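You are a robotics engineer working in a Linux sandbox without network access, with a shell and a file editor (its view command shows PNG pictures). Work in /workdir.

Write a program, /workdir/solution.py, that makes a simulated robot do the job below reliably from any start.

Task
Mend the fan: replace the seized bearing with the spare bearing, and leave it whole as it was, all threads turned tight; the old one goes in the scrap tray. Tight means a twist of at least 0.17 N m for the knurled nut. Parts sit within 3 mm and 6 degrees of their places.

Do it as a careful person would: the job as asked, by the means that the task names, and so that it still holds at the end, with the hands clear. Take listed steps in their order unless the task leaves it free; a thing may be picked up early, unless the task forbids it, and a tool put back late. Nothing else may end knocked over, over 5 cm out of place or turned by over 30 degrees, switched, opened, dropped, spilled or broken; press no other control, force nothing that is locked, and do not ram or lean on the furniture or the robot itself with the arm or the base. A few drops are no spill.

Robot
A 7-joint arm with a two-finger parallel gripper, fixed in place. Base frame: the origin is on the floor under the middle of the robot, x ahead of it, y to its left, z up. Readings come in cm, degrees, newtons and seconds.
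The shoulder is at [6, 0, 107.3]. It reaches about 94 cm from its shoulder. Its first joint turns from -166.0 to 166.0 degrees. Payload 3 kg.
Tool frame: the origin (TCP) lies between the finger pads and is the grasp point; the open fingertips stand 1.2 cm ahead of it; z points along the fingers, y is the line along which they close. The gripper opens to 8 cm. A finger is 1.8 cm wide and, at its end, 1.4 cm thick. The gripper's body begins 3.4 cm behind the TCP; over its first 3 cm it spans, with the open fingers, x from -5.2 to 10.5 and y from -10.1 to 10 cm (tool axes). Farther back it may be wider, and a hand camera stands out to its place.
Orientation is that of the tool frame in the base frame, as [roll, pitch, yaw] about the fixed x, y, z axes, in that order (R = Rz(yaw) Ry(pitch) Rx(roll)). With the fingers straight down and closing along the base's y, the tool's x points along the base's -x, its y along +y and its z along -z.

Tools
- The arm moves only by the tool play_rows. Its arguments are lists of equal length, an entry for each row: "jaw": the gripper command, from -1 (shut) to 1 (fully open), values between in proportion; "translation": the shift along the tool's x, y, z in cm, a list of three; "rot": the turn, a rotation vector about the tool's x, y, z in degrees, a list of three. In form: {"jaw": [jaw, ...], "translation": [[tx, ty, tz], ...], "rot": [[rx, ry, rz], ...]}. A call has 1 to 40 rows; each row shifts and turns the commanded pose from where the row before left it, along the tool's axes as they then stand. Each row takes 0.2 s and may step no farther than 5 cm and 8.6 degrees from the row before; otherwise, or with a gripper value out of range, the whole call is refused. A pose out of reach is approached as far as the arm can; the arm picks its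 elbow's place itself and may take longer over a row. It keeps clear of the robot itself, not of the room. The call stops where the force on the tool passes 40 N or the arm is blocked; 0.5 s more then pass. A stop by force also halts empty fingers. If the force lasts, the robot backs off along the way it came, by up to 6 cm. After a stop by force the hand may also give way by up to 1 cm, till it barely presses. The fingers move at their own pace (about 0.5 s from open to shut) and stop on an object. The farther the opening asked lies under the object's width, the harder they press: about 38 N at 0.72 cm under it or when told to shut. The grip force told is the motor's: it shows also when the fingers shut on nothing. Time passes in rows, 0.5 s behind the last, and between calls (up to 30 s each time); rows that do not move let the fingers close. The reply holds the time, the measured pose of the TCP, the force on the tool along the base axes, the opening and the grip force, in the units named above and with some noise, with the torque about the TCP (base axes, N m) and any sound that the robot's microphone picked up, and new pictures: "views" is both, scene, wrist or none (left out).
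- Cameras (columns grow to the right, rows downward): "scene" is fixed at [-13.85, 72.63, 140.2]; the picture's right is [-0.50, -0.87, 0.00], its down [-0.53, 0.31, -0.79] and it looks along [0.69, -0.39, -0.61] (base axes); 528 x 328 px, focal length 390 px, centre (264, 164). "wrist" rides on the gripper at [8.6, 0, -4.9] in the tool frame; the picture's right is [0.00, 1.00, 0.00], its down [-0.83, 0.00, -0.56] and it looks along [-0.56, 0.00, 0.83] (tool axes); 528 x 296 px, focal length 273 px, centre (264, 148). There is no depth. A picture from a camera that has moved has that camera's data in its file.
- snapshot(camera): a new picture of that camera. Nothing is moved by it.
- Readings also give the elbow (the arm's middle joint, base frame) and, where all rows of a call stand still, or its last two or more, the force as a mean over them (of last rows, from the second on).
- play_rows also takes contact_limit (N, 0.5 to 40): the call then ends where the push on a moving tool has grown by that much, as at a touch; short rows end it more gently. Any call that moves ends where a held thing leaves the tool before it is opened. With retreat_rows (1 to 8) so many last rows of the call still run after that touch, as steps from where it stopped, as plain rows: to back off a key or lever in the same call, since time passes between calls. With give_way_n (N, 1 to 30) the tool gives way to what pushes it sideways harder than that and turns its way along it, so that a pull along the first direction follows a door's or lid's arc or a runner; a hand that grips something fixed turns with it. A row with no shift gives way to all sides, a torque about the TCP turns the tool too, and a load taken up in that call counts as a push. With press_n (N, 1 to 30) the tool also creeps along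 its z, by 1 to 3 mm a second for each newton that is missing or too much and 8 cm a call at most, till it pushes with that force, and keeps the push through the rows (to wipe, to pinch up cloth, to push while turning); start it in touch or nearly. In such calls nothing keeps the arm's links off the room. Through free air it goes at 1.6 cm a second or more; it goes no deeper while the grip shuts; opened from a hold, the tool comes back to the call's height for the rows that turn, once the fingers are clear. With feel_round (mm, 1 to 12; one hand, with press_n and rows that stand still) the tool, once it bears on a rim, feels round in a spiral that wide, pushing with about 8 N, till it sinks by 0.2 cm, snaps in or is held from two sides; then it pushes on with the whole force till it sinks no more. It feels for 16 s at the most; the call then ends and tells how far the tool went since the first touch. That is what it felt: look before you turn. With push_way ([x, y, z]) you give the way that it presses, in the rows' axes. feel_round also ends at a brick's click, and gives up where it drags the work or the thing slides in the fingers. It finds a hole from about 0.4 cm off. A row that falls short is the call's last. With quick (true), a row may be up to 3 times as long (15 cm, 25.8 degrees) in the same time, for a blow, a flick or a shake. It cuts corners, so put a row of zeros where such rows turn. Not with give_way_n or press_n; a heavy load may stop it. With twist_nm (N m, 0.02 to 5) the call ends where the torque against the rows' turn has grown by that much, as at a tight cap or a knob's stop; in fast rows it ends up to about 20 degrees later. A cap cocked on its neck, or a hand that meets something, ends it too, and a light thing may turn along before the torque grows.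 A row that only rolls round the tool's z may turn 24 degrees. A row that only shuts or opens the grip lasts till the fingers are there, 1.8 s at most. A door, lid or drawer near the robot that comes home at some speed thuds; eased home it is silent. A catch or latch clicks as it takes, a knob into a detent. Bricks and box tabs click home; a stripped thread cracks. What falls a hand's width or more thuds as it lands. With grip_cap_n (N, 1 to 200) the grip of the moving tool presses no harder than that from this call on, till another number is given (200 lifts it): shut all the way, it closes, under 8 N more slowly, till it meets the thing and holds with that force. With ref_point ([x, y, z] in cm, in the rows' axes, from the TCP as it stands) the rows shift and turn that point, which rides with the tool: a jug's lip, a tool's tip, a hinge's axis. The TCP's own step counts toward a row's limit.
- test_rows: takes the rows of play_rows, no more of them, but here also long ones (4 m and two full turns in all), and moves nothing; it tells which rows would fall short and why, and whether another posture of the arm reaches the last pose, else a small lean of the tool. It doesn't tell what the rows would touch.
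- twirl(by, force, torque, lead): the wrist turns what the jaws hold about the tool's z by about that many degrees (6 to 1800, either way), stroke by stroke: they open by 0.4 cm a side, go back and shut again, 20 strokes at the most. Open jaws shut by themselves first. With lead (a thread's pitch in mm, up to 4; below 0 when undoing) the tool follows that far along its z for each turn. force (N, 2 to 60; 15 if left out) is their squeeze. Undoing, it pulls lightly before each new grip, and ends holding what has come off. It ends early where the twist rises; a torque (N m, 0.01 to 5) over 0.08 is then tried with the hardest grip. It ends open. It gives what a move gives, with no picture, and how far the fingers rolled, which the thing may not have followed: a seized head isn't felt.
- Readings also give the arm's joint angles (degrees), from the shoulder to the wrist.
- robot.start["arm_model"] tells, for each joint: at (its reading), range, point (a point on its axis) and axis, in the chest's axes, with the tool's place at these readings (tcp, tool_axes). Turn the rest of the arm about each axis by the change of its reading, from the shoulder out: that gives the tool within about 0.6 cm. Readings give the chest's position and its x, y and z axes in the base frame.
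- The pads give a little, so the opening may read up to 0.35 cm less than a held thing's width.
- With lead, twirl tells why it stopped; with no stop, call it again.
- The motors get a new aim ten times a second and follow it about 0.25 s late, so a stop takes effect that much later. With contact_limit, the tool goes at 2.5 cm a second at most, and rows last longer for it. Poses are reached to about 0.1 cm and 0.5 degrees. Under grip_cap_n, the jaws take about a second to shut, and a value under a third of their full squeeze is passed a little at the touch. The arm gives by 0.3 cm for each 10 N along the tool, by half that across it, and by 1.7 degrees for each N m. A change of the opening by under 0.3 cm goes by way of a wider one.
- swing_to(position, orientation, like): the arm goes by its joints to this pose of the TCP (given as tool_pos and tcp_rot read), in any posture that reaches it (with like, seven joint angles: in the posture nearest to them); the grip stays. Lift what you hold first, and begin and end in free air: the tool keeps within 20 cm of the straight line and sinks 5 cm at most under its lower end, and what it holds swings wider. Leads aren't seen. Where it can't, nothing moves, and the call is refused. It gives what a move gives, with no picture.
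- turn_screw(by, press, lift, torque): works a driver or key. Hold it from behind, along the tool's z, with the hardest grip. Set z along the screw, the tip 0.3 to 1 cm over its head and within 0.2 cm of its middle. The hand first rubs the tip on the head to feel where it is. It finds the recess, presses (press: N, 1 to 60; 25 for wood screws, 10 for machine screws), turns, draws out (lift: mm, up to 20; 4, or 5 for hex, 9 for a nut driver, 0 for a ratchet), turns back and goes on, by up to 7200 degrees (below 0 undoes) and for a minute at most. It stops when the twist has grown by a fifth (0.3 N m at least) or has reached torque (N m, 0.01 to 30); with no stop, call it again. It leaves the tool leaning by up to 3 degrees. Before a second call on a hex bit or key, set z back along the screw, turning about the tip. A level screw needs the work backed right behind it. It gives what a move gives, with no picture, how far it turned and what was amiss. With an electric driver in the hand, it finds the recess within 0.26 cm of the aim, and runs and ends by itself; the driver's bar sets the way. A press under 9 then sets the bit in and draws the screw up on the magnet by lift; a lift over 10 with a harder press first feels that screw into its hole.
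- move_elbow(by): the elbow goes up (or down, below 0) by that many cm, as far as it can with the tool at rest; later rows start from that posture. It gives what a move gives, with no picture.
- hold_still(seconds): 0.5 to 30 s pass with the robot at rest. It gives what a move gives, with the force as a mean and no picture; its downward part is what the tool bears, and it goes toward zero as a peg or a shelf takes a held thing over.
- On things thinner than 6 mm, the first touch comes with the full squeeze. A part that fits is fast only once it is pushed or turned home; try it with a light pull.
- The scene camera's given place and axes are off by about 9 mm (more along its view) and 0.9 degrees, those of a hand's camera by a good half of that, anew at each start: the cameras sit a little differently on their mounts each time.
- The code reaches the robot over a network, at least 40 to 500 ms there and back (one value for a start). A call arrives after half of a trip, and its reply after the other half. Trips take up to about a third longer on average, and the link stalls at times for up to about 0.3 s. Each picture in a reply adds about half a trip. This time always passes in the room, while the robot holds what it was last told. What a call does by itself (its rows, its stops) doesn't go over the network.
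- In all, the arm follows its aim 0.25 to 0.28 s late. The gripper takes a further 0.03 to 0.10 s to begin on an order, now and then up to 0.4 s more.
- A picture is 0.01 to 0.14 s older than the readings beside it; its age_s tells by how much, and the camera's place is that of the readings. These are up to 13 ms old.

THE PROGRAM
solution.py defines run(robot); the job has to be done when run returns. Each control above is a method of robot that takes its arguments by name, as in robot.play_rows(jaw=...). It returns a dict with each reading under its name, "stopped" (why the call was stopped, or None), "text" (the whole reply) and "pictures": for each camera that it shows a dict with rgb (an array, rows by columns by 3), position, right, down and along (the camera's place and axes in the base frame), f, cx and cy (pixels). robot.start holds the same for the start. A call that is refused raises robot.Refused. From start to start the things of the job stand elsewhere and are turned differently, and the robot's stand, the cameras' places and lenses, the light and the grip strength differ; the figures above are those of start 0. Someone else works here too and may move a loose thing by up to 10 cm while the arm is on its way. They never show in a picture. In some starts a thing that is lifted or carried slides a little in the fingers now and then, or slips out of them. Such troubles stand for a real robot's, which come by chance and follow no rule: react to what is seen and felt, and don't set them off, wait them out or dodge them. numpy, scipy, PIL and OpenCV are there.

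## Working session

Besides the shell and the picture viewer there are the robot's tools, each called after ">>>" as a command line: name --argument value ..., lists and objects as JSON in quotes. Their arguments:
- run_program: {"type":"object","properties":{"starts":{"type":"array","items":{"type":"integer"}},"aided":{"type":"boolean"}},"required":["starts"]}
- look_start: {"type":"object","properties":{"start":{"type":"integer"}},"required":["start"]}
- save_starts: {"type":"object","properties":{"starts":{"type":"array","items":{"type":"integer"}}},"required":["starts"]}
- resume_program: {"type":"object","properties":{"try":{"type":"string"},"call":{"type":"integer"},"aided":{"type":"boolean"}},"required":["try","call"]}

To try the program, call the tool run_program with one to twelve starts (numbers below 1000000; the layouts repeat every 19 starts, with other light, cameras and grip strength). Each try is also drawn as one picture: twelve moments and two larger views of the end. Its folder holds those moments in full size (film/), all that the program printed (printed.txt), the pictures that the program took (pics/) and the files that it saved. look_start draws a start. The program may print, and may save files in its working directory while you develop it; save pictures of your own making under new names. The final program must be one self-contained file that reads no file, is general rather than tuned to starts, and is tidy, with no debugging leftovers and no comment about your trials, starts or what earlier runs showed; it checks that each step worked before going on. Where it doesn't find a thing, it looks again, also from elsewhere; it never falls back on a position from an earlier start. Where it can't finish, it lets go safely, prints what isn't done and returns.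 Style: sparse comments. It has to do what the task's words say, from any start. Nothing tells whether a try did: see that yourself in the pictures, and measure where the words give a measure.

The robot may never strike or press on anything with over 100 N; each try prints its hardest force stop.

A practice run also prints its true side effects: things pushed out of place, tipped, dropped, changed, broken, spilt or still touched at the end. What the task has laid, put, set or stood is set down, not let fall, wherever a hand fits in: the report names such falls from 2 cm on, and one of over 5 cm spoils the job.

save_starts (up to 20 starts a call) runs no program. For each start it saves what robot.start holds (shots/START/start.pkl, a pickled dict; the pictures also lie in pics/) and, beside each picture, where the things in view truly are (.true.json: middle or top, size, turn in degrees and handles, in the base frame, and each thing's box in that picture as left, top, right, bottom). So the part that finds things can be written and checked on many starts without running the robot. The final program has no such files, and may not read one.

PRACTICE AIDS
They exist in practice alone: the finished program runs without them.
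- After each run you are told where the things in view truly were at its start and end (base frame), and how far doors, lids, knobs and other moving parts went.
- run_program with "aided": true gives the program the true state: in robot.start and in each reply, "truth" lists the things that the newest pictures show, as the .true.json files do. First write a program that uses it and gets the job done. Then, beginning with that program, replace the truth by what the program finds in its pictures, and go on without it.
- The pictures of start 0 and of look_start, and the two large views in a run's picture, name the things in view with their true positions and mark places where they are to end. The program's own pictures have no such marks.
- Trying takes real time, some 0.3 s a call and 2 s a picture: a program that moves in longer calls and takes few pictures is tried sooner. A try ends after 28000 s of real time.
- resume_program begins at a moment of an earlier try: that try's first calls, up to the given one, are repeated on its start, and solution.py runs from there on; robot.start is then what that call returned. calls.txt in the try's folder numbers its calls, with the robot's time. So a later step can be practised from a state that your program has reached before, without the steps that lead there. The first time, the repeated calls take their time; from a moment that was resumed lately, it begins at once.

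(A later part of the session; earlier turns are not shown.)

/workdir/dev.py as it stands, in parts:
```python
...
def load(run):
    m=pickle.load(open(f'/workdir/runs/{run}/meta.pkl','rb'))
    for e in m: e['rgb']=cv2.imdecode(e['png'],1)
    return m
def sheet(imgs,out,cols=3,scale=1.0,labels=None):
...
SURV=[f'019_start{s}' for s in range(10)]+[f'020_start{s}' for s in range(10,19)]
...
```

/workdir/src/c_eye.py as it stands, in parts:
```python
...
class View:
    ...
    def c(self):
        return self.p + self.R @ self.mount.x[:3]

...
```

```bash
cd /workdir && cat src/h_job.py src/z_dev.py exp.py dev.py lg.py
```

```text
class Job(Looks):
    """The steps of the repair; each may be called again after trouble."""

    def steps(self):
        first, second = self.nuts
        return [('find the fan, the spare bearing and the tray', self.survey),
                ('take off the impeller', lambda: self.take_off(self.impeller, self.pull_impeller)),
                ('take off the first nut', lambda: self.take_off(first, self.undo_nut)),
                ('take off the second nut', lambda: self.take_off(second, self.undo_nut)),
                ('take off the end shield', lambda: self.take_off(self.shield, self.lift_shield)),
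                ('put the seized bearing in the scrap tray', self.scrap_bearing),
                ('fit the spare bearing', self.fit_spare),
                ('fit the end shield', self.fit_shield),
                ('screw on the first nut', lambda: self.fit_nut(first)),
                ('screw on the second nut', lambda: self.fit_nut(second)),
                ('fit the impeller', self.fit_impeller),
                ('clear the hand', self.withdraw)]

    def take_off(self, part, free):
        if part.place == 'fan':
            free(part)
        if part.place == 'hand':
            self.park(part)
        if part.place == 'lost':
            self.search(part)

    def grip_on_fan(self, part, yaw, force=Hands.SQUEEZE):
        bench, arm = self.bench, self.arm
        arm.grip(part.opening)
        self.see_motor(yaw, part)
        self.reach_for(bench.seat_of(part) + part.hang * UP)
        self.close_on(part, force)

    def take(self, part, bottom):
        part.place, part.in_hand = 'hand', self.arm.R.T @ (bottom - self.arm.p)
        part.turn -= self.arm.angles[0]

    def pull_off(self, part, clear):
        """Straight up till the part is off its seat and the shaft."""
        arm = self.arm
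        start = arm.p[2]
        arm.shift(1.6 * UP, step=0.1, contact_limit=22.0)
        if arm.stopped and arm.p[2] < start + 0.8 and arm.width > part.width - 0.6:
            arm.shift((start - arm.p[2]) * UP, step=0.2)
            self.let_go(part, 'fan')
            raise Trouble(f'the {part.kind} would not come off')
        if arm.width < part.width - 0.6:
            part.place = 'fan'
            raise Trouble(f'the fingers slid off the {part.kind}')
        self.rise(self.bench.table + clear, step=0.6)

    def pull_impeller(self, part):
        bench = self.bench
        self.grip_on_fan(part, azimuth(bench.motor) + 180.0)
        self.take(part, bench.seat_of(part))
        self.pull_off(part, self.TRAVEL)

    def across_studs(self, part):
        bench = self.bench
        yaws = [bench.motor_turn + 90.0, bench.motor_turn - 90.0]
        return min(yaws, key=lambda yaw: abs(self.arm.twist(bench.motor, yaw) - 20.0))

    def lift_shield(self, part):
        self.grip_on_fan(part, self.across_studs(part))
        part.turn = self.bench.motor_turn
        self.take(part, self.bench.seat_of(part))
        self.pull_off(part, self.TRAVEL)

    def along_studs(self, part):
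        p, line = self.bench.seat_of(part), self.bench.motor_turn
        return min((line, line + 180.0), key=lambda yaw: abs(self.arm.twist(p, yaw) - np.mean(Arm.TWIST)))

    def undo_nut(self, part):
        arm, bench = self.arm, self.bench
        self.grip_on_fan(part, self.along_studs(part) - 45.0, force=42.0)
        self.take(part, bench.seat_of(part))
        part.place = 'fan'
        self.strokes(1, -1, part, pace=9.0)
        for stroke in range(2, 45):
            if stroke <= 19 and stroke % 3 == 2:
                self.strokes(3, -1, part, grip_cap_n=25.0)
            elif stroke > 19:
                self.strokes(1, -1, part, climb=0.025 * (stroke <= 26))
            if arm.stopped or abs(arm.width - part.width) > 0.3:
                raise Trouble('lost the grip on the nut')
            if stroke > 19 and not self.pulls():
                part.place = 'hand'
                return self.pull_off(part, self.TRAVEL - 2.0)
        raise Trouble('the nut does not come off')

    def park(self, part):
        arm, bench = self.arm, self.bench
        shun = []
        for _ in range(3):
            for spot in bench.parking(part, shun):
                p = spot + part.hang * UP
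                yaw, room = self.best_yaw(p, part, self.parking_yaws(part))
                if room > 2.0:
                    break
            else:
                break
            self.travel(p + 4.0 * UP, yaw)
            if self.lower(p[2]) and arm.p[2] < p[2] + 1.2:
                part.p = at_height(arm.p + arm.R @ part.in_hand, bench.table)
                part.turn += arm.angles[0]
                self.let_go(part, 'table')
                self.go(arm.p + 7.0 * UP, step=1.5)
                return
            shun.append(spot)
            self.rise(bench.table + self.TRAVEL)
        raise Trouble(f'found no place to set the {part.kind} down')

    def parking_yaws(self, part):
        return None

    def pick_up(self, part, choices=None):
        """From the table; choices gives the yaws to pick from once the part has been seen."""
        arm, bench = self.arm, self.bench
        if part.place == 'hand':
            return
        arm.grip(part.opening)
        for _ in range(5):
            if part.place == 'lost':
                self.search(part)
            yaw, room = self.best_yaw(part.p + part.hang * UP, part, choices and choices())
            if room < 0.2:
                yaw, room = self.best_yaw(part.p + part.hang * UP, part)
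            if self.see_part(part, yaw):
                break
        else:
            raise Trouble(f'the {part.kind} is not to be found')
        self.reach_for(part.p + part.hang * UP)
        self.close_on(part)
        self.take(part, part.p)
        self.see_gripped(part)
        self.go(arm.p + 3.0 * UP, step=0.6)

    def leaning_grip(self, lift):
        """Fingers round the bearing on its seat, leaning so that the hand's body passes the shaft."""
        arm, bench = self.arm, self.bench
        pitch = 42.0
        arm.grip(self.old.opening)
        self.see_motor(self.across_studs(None))
        middle = bench.seat_of(self.old) + (0.45 + lift) * UP
        options = []
        for yaw in bench.motor_turn + np.array([s + d for s in (90.0, -90.0) for d in (0, -15, 15, -30, 30, -45, 45)]):
            p = middle - attitude(yaw, pitch) @ (-0.4, 0.0, 0.8)
            wrist = p - 22.0 * attitude(yaw, pitch)[:, 2]
            hand = hand_points(4.3) @ attitude(yaw, pitch).T + p
            room = min(bench.board.gap(hand).min(), 4.0) if bench.board else 4.0
            strain = max(abs(apart(wrist, SHOULDER) - 52.0) - 10.0, 0.0)
            if arm.allows(p, yaw) and room > 1.0:
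                options.append((abs(wrap(yaw - bench.motor_turn - 90.0, 180.0)) / 15.0 - room + strain / 2.0, yaw, p))
        for _, yaw, p in sorted(options, key=lambda option: option[0]):
            if arm.could([(p + 11.0 * UP, yaw, pitch), (p, yaw, pitch)]):
                self.travel(p + 11.0 * UP, yaw, pitch)
                self.go(p + 6.5 * UP, yaw, pitch, step=1.5)
                return self.reach_for(p)
        raise Trouble('the hand cannot lean in to the bearing')

    def scrap_bearing(self):
        arm, bench, old = self.arm, self.bench, self.old
        if old.place == 'fan':
            self.leaning_grip(0.0)
            self.close_on(old, 40.0)
            self.take(old, bench.seat_of(old))
            self.pull_off(old, self.TRAVEL)
        self.pick_up(old)
        yaw = self.see_tray()
        floor = at_height(bench.tray, bench.table + 0.4)
        self.travel(floor + 5.0 * UP, yaw)
        if not self.lower(floor[2] + 2.1, beyond=1.2) or arm.p[2] > floor[2] + 3.0:
            raise Trouble('the bearing did not reach the bottom of the tray')
        self.let_go(old, 'tray')
        self.go(arm.p + 7.0 * UP, step=1.5)
        self.see_scrapped()

    def bring(self, part, yaw, pin_top):
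        """With the held part to just over its pin; returns the TCP height at which they would touch."""
        arm, bench = self.arm, self.bench
        self.travel(at_height(bench.seat_of(part), bench.table + (16.0 if part.side else self.TRAVEL)), yaw)
        self.see_before_fitting(part)
        return bench.table + pin_top - (-UP @ (-arm.R @ part.in_hand))

    def fit_spare(self):
        arm, bench, spare = self.arm, self.bench, self.spare
        if spare.place != 'loose':
            self.pick_up(spare)
            arm.sounds.clear()
            rim = self.bring(spare, self.across_studs(spare), Bench.SHAFT_TOP)
            self.thread_on(bench.motor, spare, rim, rim - 1.0)
            if not arm.shift((bench.table + 9.4 - arm.p[2]) * UP, step=0.25, contact_limit=6.0, give_way_n=2.0):
                self.check_hold()
            self.let_go(spare, 'loose')
            self.rise(bench.table + self.TRAVEL)
        self.leaning_grip(0.2)
        self.close_on(spare, 40.0)
        self.press(13.0)
        fast = 'snap' in arm.sounds
        self.let_go(spare, 'fan' if fast else 'loose')
        self.rise(bench.table + self.TRAVEL, step=1.0)
        self.see_motor(self.across_studs(spare))
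        if not fast:
            raise Trouble('the spare bearing is not fast on its seat')

    def press(self, force):
        """Push down in small steps till the force is there, then ease off."""
        arm = self.arm
        for _ in range(30):
            arm.shift(-np.clip((force - arm.force[2]) / 60.0, 0.06, 0.2) * UP, rest=3)
            if arm.force[2] > force:
                break
        for _ in range(8):
            if arm.force[2] < 1.5:
                break
            arm.shift(min(arm.force[2] / 35.0, 0.3) * UP, rest=3)

    def fit_shield(self):
        arm, bench, shield = self.arm, self.bench, self.shield
        self.pick_up(shield, lambda: [shield.turn + 90.0, shield.turn - 90.0])
        yaws = [bench.motor_turn - shield.turn, bench.motor_turn - shield.turn + 180.0]
        yaw = next(yaw for yaw in yaws if arm.allows(bench.motor, yaw))
        rim = self.bring(shield, yaw, Bench.SHAFT_TOP)
        seated = bench.table + shield.seat + shield.hang
        arm.settle(at_height(bench.motor - arm.R @ shield.in_hand, rim + 0.6), within=0.04, height=0.3)
        for _ in range(6):
            if arm.p[2] < seated + 0.1:
                break
            arm.shift((seated - 0.1 - arm.p[2]) * UP, step=0.2, contact_limit=3.0, give_way_n=1.5)
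            self.check_hold()
        else:
            raise Trouble('the end shield would not go down')
        self.let_go(shield, 'fan')
        self.rise(bench.table + self.TRAVEL, step=1.0)
        self.see_motor(yaw)

    def fit_nut(self, nut):
        arm, bench = self.arm, self.bench
        self.pick_up(nut)
        rim = self.bring(nut, self.along_studs(nut) + 45.0, 8.4)
        self.thread_on(bench.seat_of(nut), nut, rim, rim - 0.7)
        self.lower(rim - 1.0, beyond=0.3, limit=2.0)
        self.strokes(1, 1, nut, pace=15.0, climb=0.05, ref_point=[*nut.in_hand[:2].tolist(), 0.0])
        self.let_go(nut, 'loose')
        seated = bench.seat_of(nut) + nut.hang * UP
        arm.settle(seated + 0.55 * UP, within=0.04)
        for _ in range(12):
            if not self.strokes(3, 1, nut, climb=0.025 * (arm.p[2] > seated[2]), twist_nm=0.12, grip_cap_n=25.0):
                break
        for _ in range(4):
            self.strokes(1, 1, nut, pace=7.5, climb=0.0, grip_cap_n=42.0)
        tight = not self.strokes(1, 1, nut, pace=4.5, climb=0.0, twist_nm=0.2)
        log('TIGHT', tight, arm.reply['moment'])
        self.let_go(nut, 'fan')
        self.rise(bench.table + self.TRAVEL, step=1.0)
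        self.see_motor(self.across_studs(nut))

    def fit_impeller(self):
        arm, bench, part = self.arm, self.bench, self.impeller
        self.pick_up(part, lambda: azimuth(bench.motor) + 180.0 + part.turn - part.home_turn + np.arange(-60.0, 121.0, 10.0))
        rim = self.bring(part, part.home_turn - part.turn, Bench.SHAFT_TOP)
        self.thread_on(bench.motor, part, rim, rim - 1.0)
        self.lower(rim - 2.0)
        self.press(13.0)
        self.let_go(part, 'fan')
        self.rise(bench.table + self.TRAVEL, step=1.0)
        self.see_motor(self.across_studs(part))

    def withdraw(self):
        self.arm.grip(8.0)
        self.rise(self.bench.table + 30.0)


import pickle, time
np.set_printoptions(precision=2, suppress=True, linewidth=170)
def log(*a):
    with open('log.txt', 'a') as f: print(*a, file=f)
def short(r):
    drop = ('joint angles', 'elbow', 'chest', 'joints allow', 'wrist_force' if 'mean force' in r else '@')
    t = ' | '.join(l for l in r['text'].split('\n') if not l.startswith(drop))
    for x, y in (('tool_pos', 'p'), ('tcp_rot', 'r'), ('mean force', 'F'), ('wrist_force', 'f'), ('grip_width', 'w'), ('grasp_force', 'g'), ('moment', 'M'), ('time', 't'), ("; the commanded pose now lies on the row's line, as far along as the tool got", ''), ('the force on the tool changed by as much as was asked', 'TOUCH')): t = t.replace(x, y)
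    return t
class Spy:
    def __init__(s, robot):
        s.state = lambda: None; s._r = robot; s.start = robot.start; s.Refused = robot.Refused; s.n = 0; s.meta = []; s.tag = ''; s.truth = {}; s.note(robot.start)
    def note(s, r):
        if r.get('truth'): s.last_truth = r['truth']
        for t in r.get('truth', []):
            if 'centre' in t: s.truth[t['name']] = t
        if 'wrist' in (r.get('pictures') or {}):
            s.meta.append(dict(state=s.state(),n=s.n, tag=s.tag, cam={k: v for k, v in r['pictures']['wrist'].items() if k != 'rgb'}, png=cv2.imencode('.png', r['pictures']['wrist']['rgb'])[1], reply={k: v for k, v in r.items() if k not in ('pictures', 'arm_model')}))
    def __getattr__(s, name):
        def call(**k):
            r = getattr(s._r, name)(**k); s.n += 1
            if name == 'test_rows': log(s.n, 'test', r['text'][:200].replace('\n', ' | ')); return r
            s.note(r)
            o = {a: b for a, b in k.items() if a not in ('jaw', 'translation', 'rot') and b != 'none'}
            log(s.n, len(k.get('jaw', ())), o or '', short(r), '#%d' % (len(s.meta) - 1) if 'wrist' in (r.get('pictures') or {}) else '')
            return r
        return call
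    def save(s):
        pickle.dump(s.meta, open('meta.pkl', 'wb'))
def run(robot):
    import traceback
    robot=Spy(robot); job=Job(robot); robot.state=lambda:[(p.kind,p.place,p.side,None if p.p is None else p.p.copy(),p.turn,None if p.in_hand is None else p.in_hand.copy()) for p in job.bench.parts]
    try:
        for name,step in job.steps():
            for attempt in range(3):
                log('==',name)
                try: step(); break
                except Trouble as t:
                    log('TROUBLE',t); print('T:',name,t,robot.n)
                    if not job.held: job.arm.grip(max(job.arm.width,3.6)+.5)
                    job.rise(job.bench.table+18.5)
            else: return
        job.snap('end')
    except Exception: print(traceback.format_exc()[-700:])
    finally: robot.save()
import pickle, numpy as np, cv2
np.set_printoptions(precision=2, suppress=True, linewidth=170)
def load(run):
    m=pickle.load(open(f'/workdir/runs/{run}/meta.pkl','rb'))
    for e in m: e['rgb']=cv2.imdecode(e['png'],1)
    return m
def sheet(imgs,out,cols=3,scale=1.0,labels=None):
    ims=[]
    for i,im in enumerate(imgs):
        im=np.ascontiguousarray(im)
        if im.ndim==2: im=cv2.cvtColor(im,cv2.COLOR_GRAY2RGB)
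        if scale!=1: im=cv2.resize(im,None,fx=scale,fy=scale,interpolation=cv2.INTER_AREA if scale<1 else cv2.INTER_CUBIC)
        else: im=im.copy()
        cv2.putText(im,str(labels[i] if labels else i),(4,14),0,0.45,(255,255,0),1)
        ims.append(im)
    h=max(i.shape[0] for i in ims); w=max(i.shape[1] for i in ims)
    rows=(len(ims)+cols-1)//cols
    S=np.zeros((rows*h,cols*w,3),np.uint8)
    for i,im in enumerate(ims): S[i//cols*h:i//cols*h+im.shape[0],i%cols*w:i%cols*w+im.shape[1]]=im
    cv2.imwrite(out,S[:,:,::-1])
SURV=[f'019_start{s}' for s in range(10)]+[f'020_start{s}' for s in range(10,19)]
import glob
def src(*names):
    return '\n'.join(open(f).read() for f in sorted(glob.glob('/workdir/src/[a-y]_*.py')) if not names or f.split('/')[-1][0] in names)
def mkview(G,e,mount):
    v=G['View'](dict(e['reply'],pictures={'wrist':dict(e['cam'],rgb=e['rgb'])}),mount); v.e=e; return v
def truth(m,name,i=None):
    out=None
    for e in (m if i is None else m[:i+1]):
        for t in e['reply'].get('truth',[]):
            if t['name']==name and 'centre' in t: out=t
    return out
import sys,re,glob
d=sorted(glob.glob(f'/workdir/runs/{sys.argv[1]}*' if '_' not in sys.argv[1] else f'/workdir/runs/{sys.argv[1]}'))[-1]
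a,b=(int(sys.argv[2]),int(sys.argv[3])) if len(sys.argv)>3 else (0,-1)
n=0
for l in open(d+'/log.txt'):
    l=l.rstrip(); m=re.match(r'(\d+) ',l)
    if m: n=int(m.group(1))
    if b<0:
        if not m: print(n,l[:170])
        elif 'heard' in l or 'out of reach' in l or 'left the' in l: print(n,'  ',' '.join(re.findall(r'heard: [^|]*|out of reach.{0,90}|stopped[^|]*',l))[:140])
        continue
    if not a<=n<=b: continue
    if m:
        l=re.sub(r't: [\d.]+ \| ','',l)
        if 'r' not in sys.argv[4:]: l=re.sub(r'\| r: [^|]*','',l)
        if 'm' not in sys.argv[4:]: l=re.sub(r'\| M: [^|]*','',l)
        l=re.sub(r'\| stops so far[^|]*','',l); l=re.sub(r"'views': 'wrist'",'',l)
        for x,y in (("'contact_limit': ",'c'),("'grip_cap_n': ",'cap'),("'give_way_n': ",'gw'),("'twist_nm': ",'tw'),(' | ',' '),(', ',' '),('stopped in row','row'),(': ',''),(' (the readings are from after the stop)','')): l=l.replace(x,y)
    print(l[:170])
```

```bash
cd /workdir && cat > v/s1.py <<'E'
import sys; sys.path.insert(0,'/workdir')
from dev import *
m=load('023_start38')
print([(i,e['tag']) for i,e in enumerate(m)])
sheet([e['rgb'] for e in m[:16]],'v/a.png',4,0.75,[f"{i} {e['tag']}" for i,e in enumerate(m[:16])])
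sheet([e['rgb'] for e in m[16:36]],'v/b.png',4,0.75,[f"{i+16} {e['tag']}" for i,e in enumerate(m[16:36])])
sheet([e['rgb'] for e in m[36:]],'v/c.png',4,0.75,[f"{i+36} {e['tag']}" for i,e in enumerate(m[36:])])
print(m[14]['reply']['truth'])
E
python3 v/s1.py
```

```text
[(0, ''), (1, 'pan'), (2, 'pan'), (3, 'pan'), (4, 'pan'), (5, 'pan'), (6, 'pan'), (7, 'over'), (8, 'over'), (9, 'over'), (10, 'over'), (11, 'over'), (12, 'fan'), (13, 'fan'), (14, 'fan'), (15, 'hub'), (16, 'motor'), (17, 'nut on'), (18, 'motor'), (19, 'nut on'), (20, 'motor'), (21, 'motor'), (22, 'motor'), (23, 'motor'), (24, 'tray'), (25, 'scrapped'), (26, 'table spare bearing'), (27, 'gripped spare bearing'), (28, 'before spare bearing'), (29, 'motor'), (30, 'motor'), (31, 'motor'), (32, 'motor'), (33, 'table shield'), (34, 'gripped shield'), (35, 'before shield'), (36, 'motor'), (37, 'motor'), (38, 'table nut'), (39, 'gripped nut'), (40, 'before nut'), (41, 'motor'), (42, 'motor'), (43, 'table nut'), (44, 'gripped nut'), (45, 'before nut'), (46, 'motor'), (47, 'motor'), (48, 'table impeller'), (49, 'table impeller'), (50, 'table impeller'), (51, 'gripped impeller'), (52, 'before impeller'), (53, 'motor'), (54, 'motor'), (55, 'end')]
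[{'name': 'exhaust fan motor', 'centre': [55.0, 31.8, 80.3], 'size': [16.1, 14.0, 12.6], 'yaw': 10.0, 'tilt': 0, 'foot_top_z': [74.0, 86.6]}, {'name': 'end shield', 'centre': [55.3, 30.0, 81.5], 'size': [12.6, 9.0, 2.6], 'yaw': 10.0, 'tilt': 0, 'foot_top_z': [80.2, 82.8]}, {'name': 'spare bearing', 'centre': [46.1, 45.2, 74.4], 'size': [3.0, 3.0, 0.9], 'yaw': 171.0, 'tilt': 0, 'foot_top_z': [74.0, 74.9]}, {'name': 'knurled nut', 'centre': [50.1, 29.1, 81.4], 'size': [2.3, 2.3, 1.7], 'yaw': 10.0, 'tilt': 0, 'foot_top_z': [80.6, 82.3]}, {'name': 'knurled nut', 'centre': [60.5, 31.0, 81.4], 'size': [2.3, 2.3, 1.7], 'yaw': 10.0, 'tilt': 0, 'foot_top_z': [80.6, 82.3]}, {'name': 'fan impeller', 'centre': [55.3, 30.0, 86.2], 'size': [15.0, 14.9, 3.2], 'yaw': 10.0, 'tilt': 0, 'foot_top_z': [84.6, 87.8]}, {'name': 'tray', 'top': [32.5, 60.8, 74.4], 'size': [9.4, 12.4], 'yaw': -45.0}, {'name': 'fan leaflet', 'centre': [65.2, 57.4, 87.3], 'size': [42.0, 19.3, 26.5], 'yaw': -49.0, 'tilt': 0, 'foot_top_z': [74.0, 100.5]}]
```

View /workdir/v/a.png

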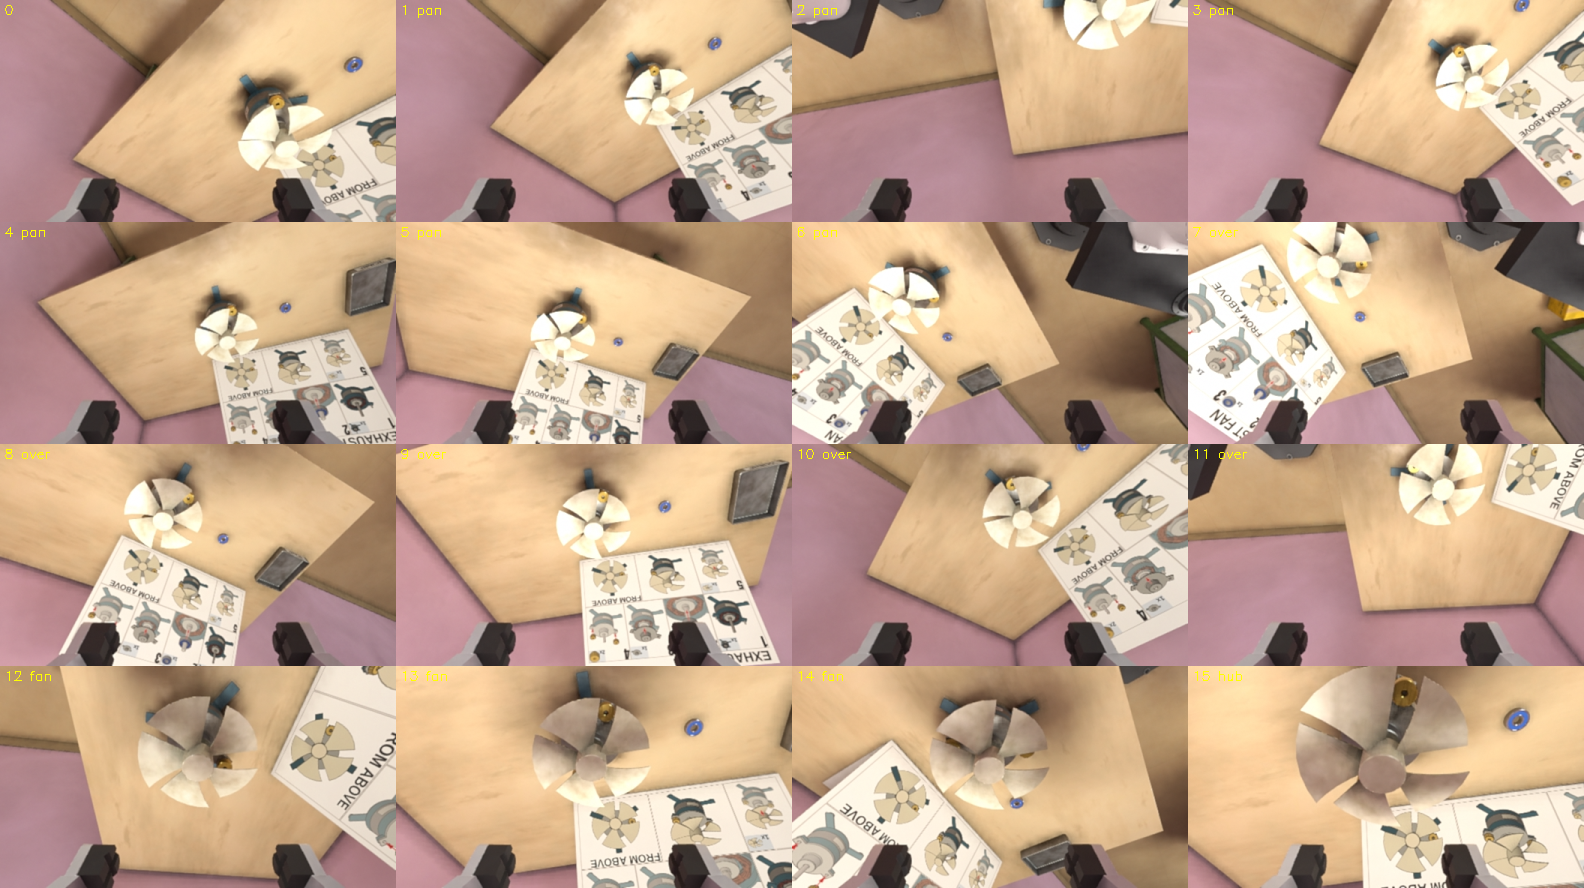

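View /workdir/v/b.png

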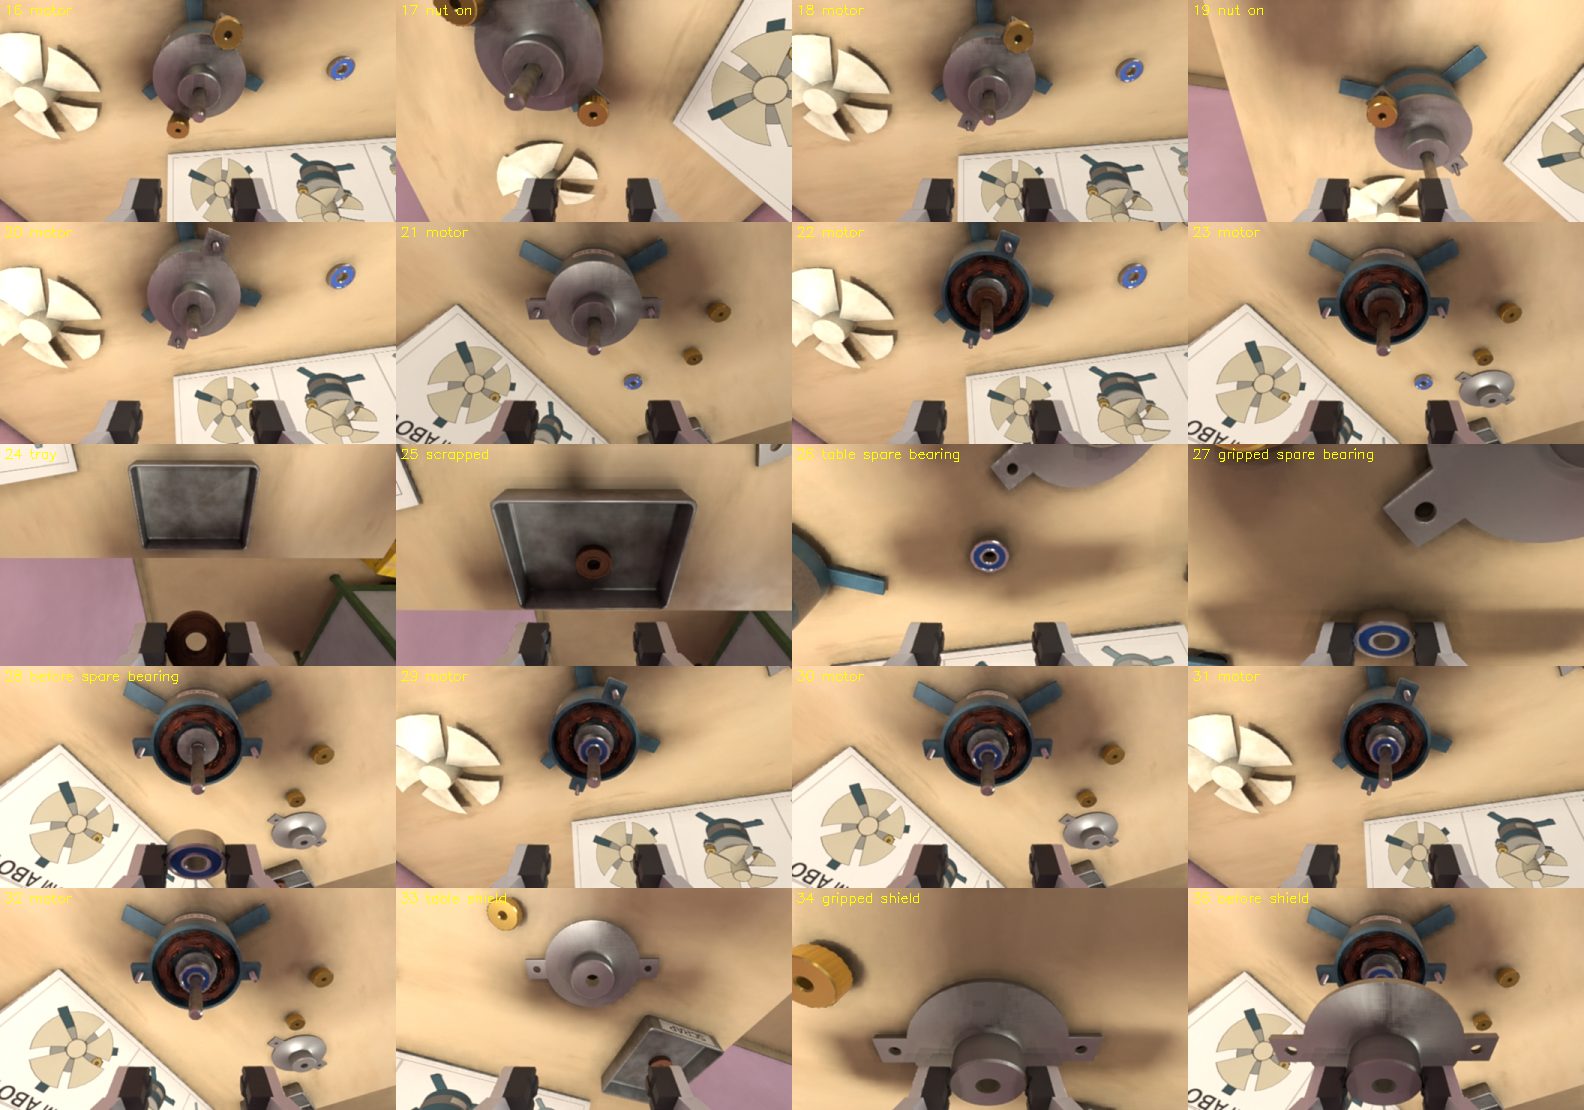

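View /workdir/v/c.png

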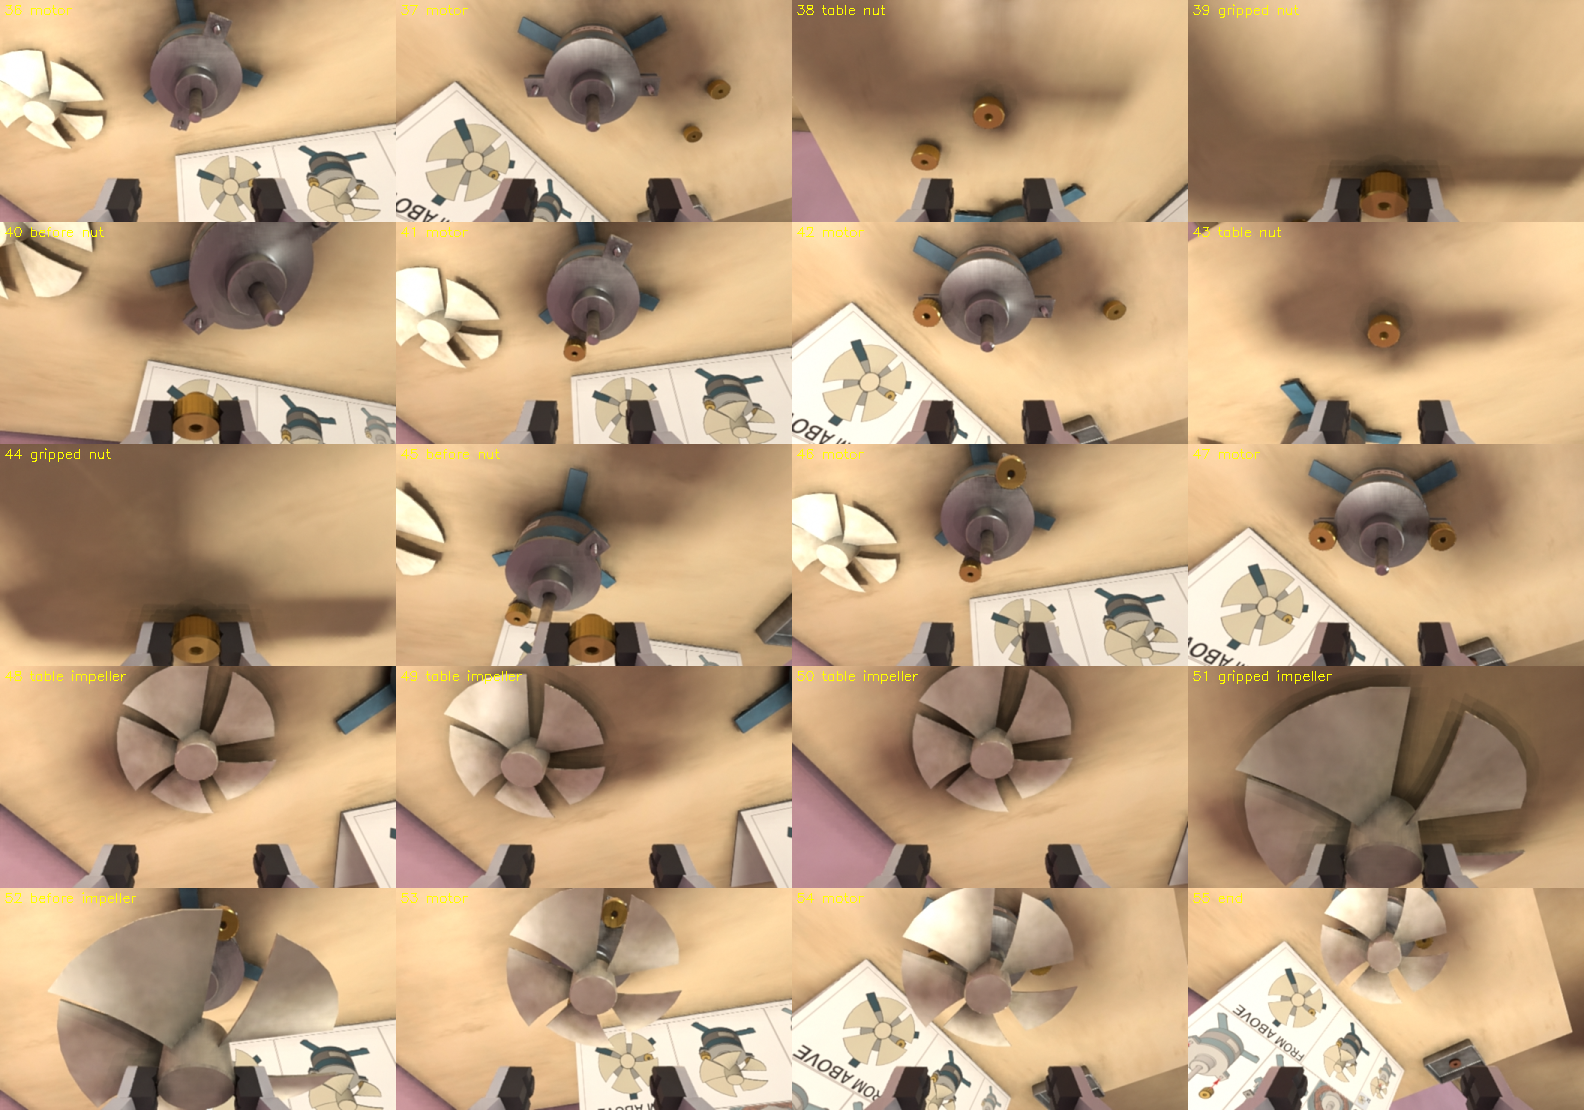

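```bash
cd /workdir && cat > v/s2.py <<'E'
import sys; sys.path.insert(0,'/workdir')
from dev import *
m=load('023_start38')
def crop(i,x0,y0,w,h,s): 
    im=m[i]['rgb'][y0:y0+h,x0:x0+w].astype(np.float32)
    im=np.clip((im/255)**0.7*255,0,255).astype(np.uint8)
    return cv2.resize(im,None,fx=s,fy=s,interpolation=cv2.INTER_CUBIC)
sheet([crop(28,150,0,230,180,3.3),crop(45,100,20,230,180,3.3),crop(33,150,10,230,180,3.3),crop(19,170,50,230,180,3.3)],'v/a.png',2)
E
python3 v/s2.py; python3 - <<'E'
import sys; sys.path.insert(0,'/workdir')
from dev import *
import collections
c=collections.Counter()
for r in SURV:
    m=load(r); names={t['name'] for e in m for t in e['reply'].get('truth',[])}; c.update(names)
print(c)
E
```

```text
Counter({'scrap tray': 19, 'spare bearing': 19, 'fan impeller': 19, 'knurled nut': 19, 'fan leaflet': 19, 'tray': 19, 'end shield': 19, 'exhaust fan motor': 19})
```

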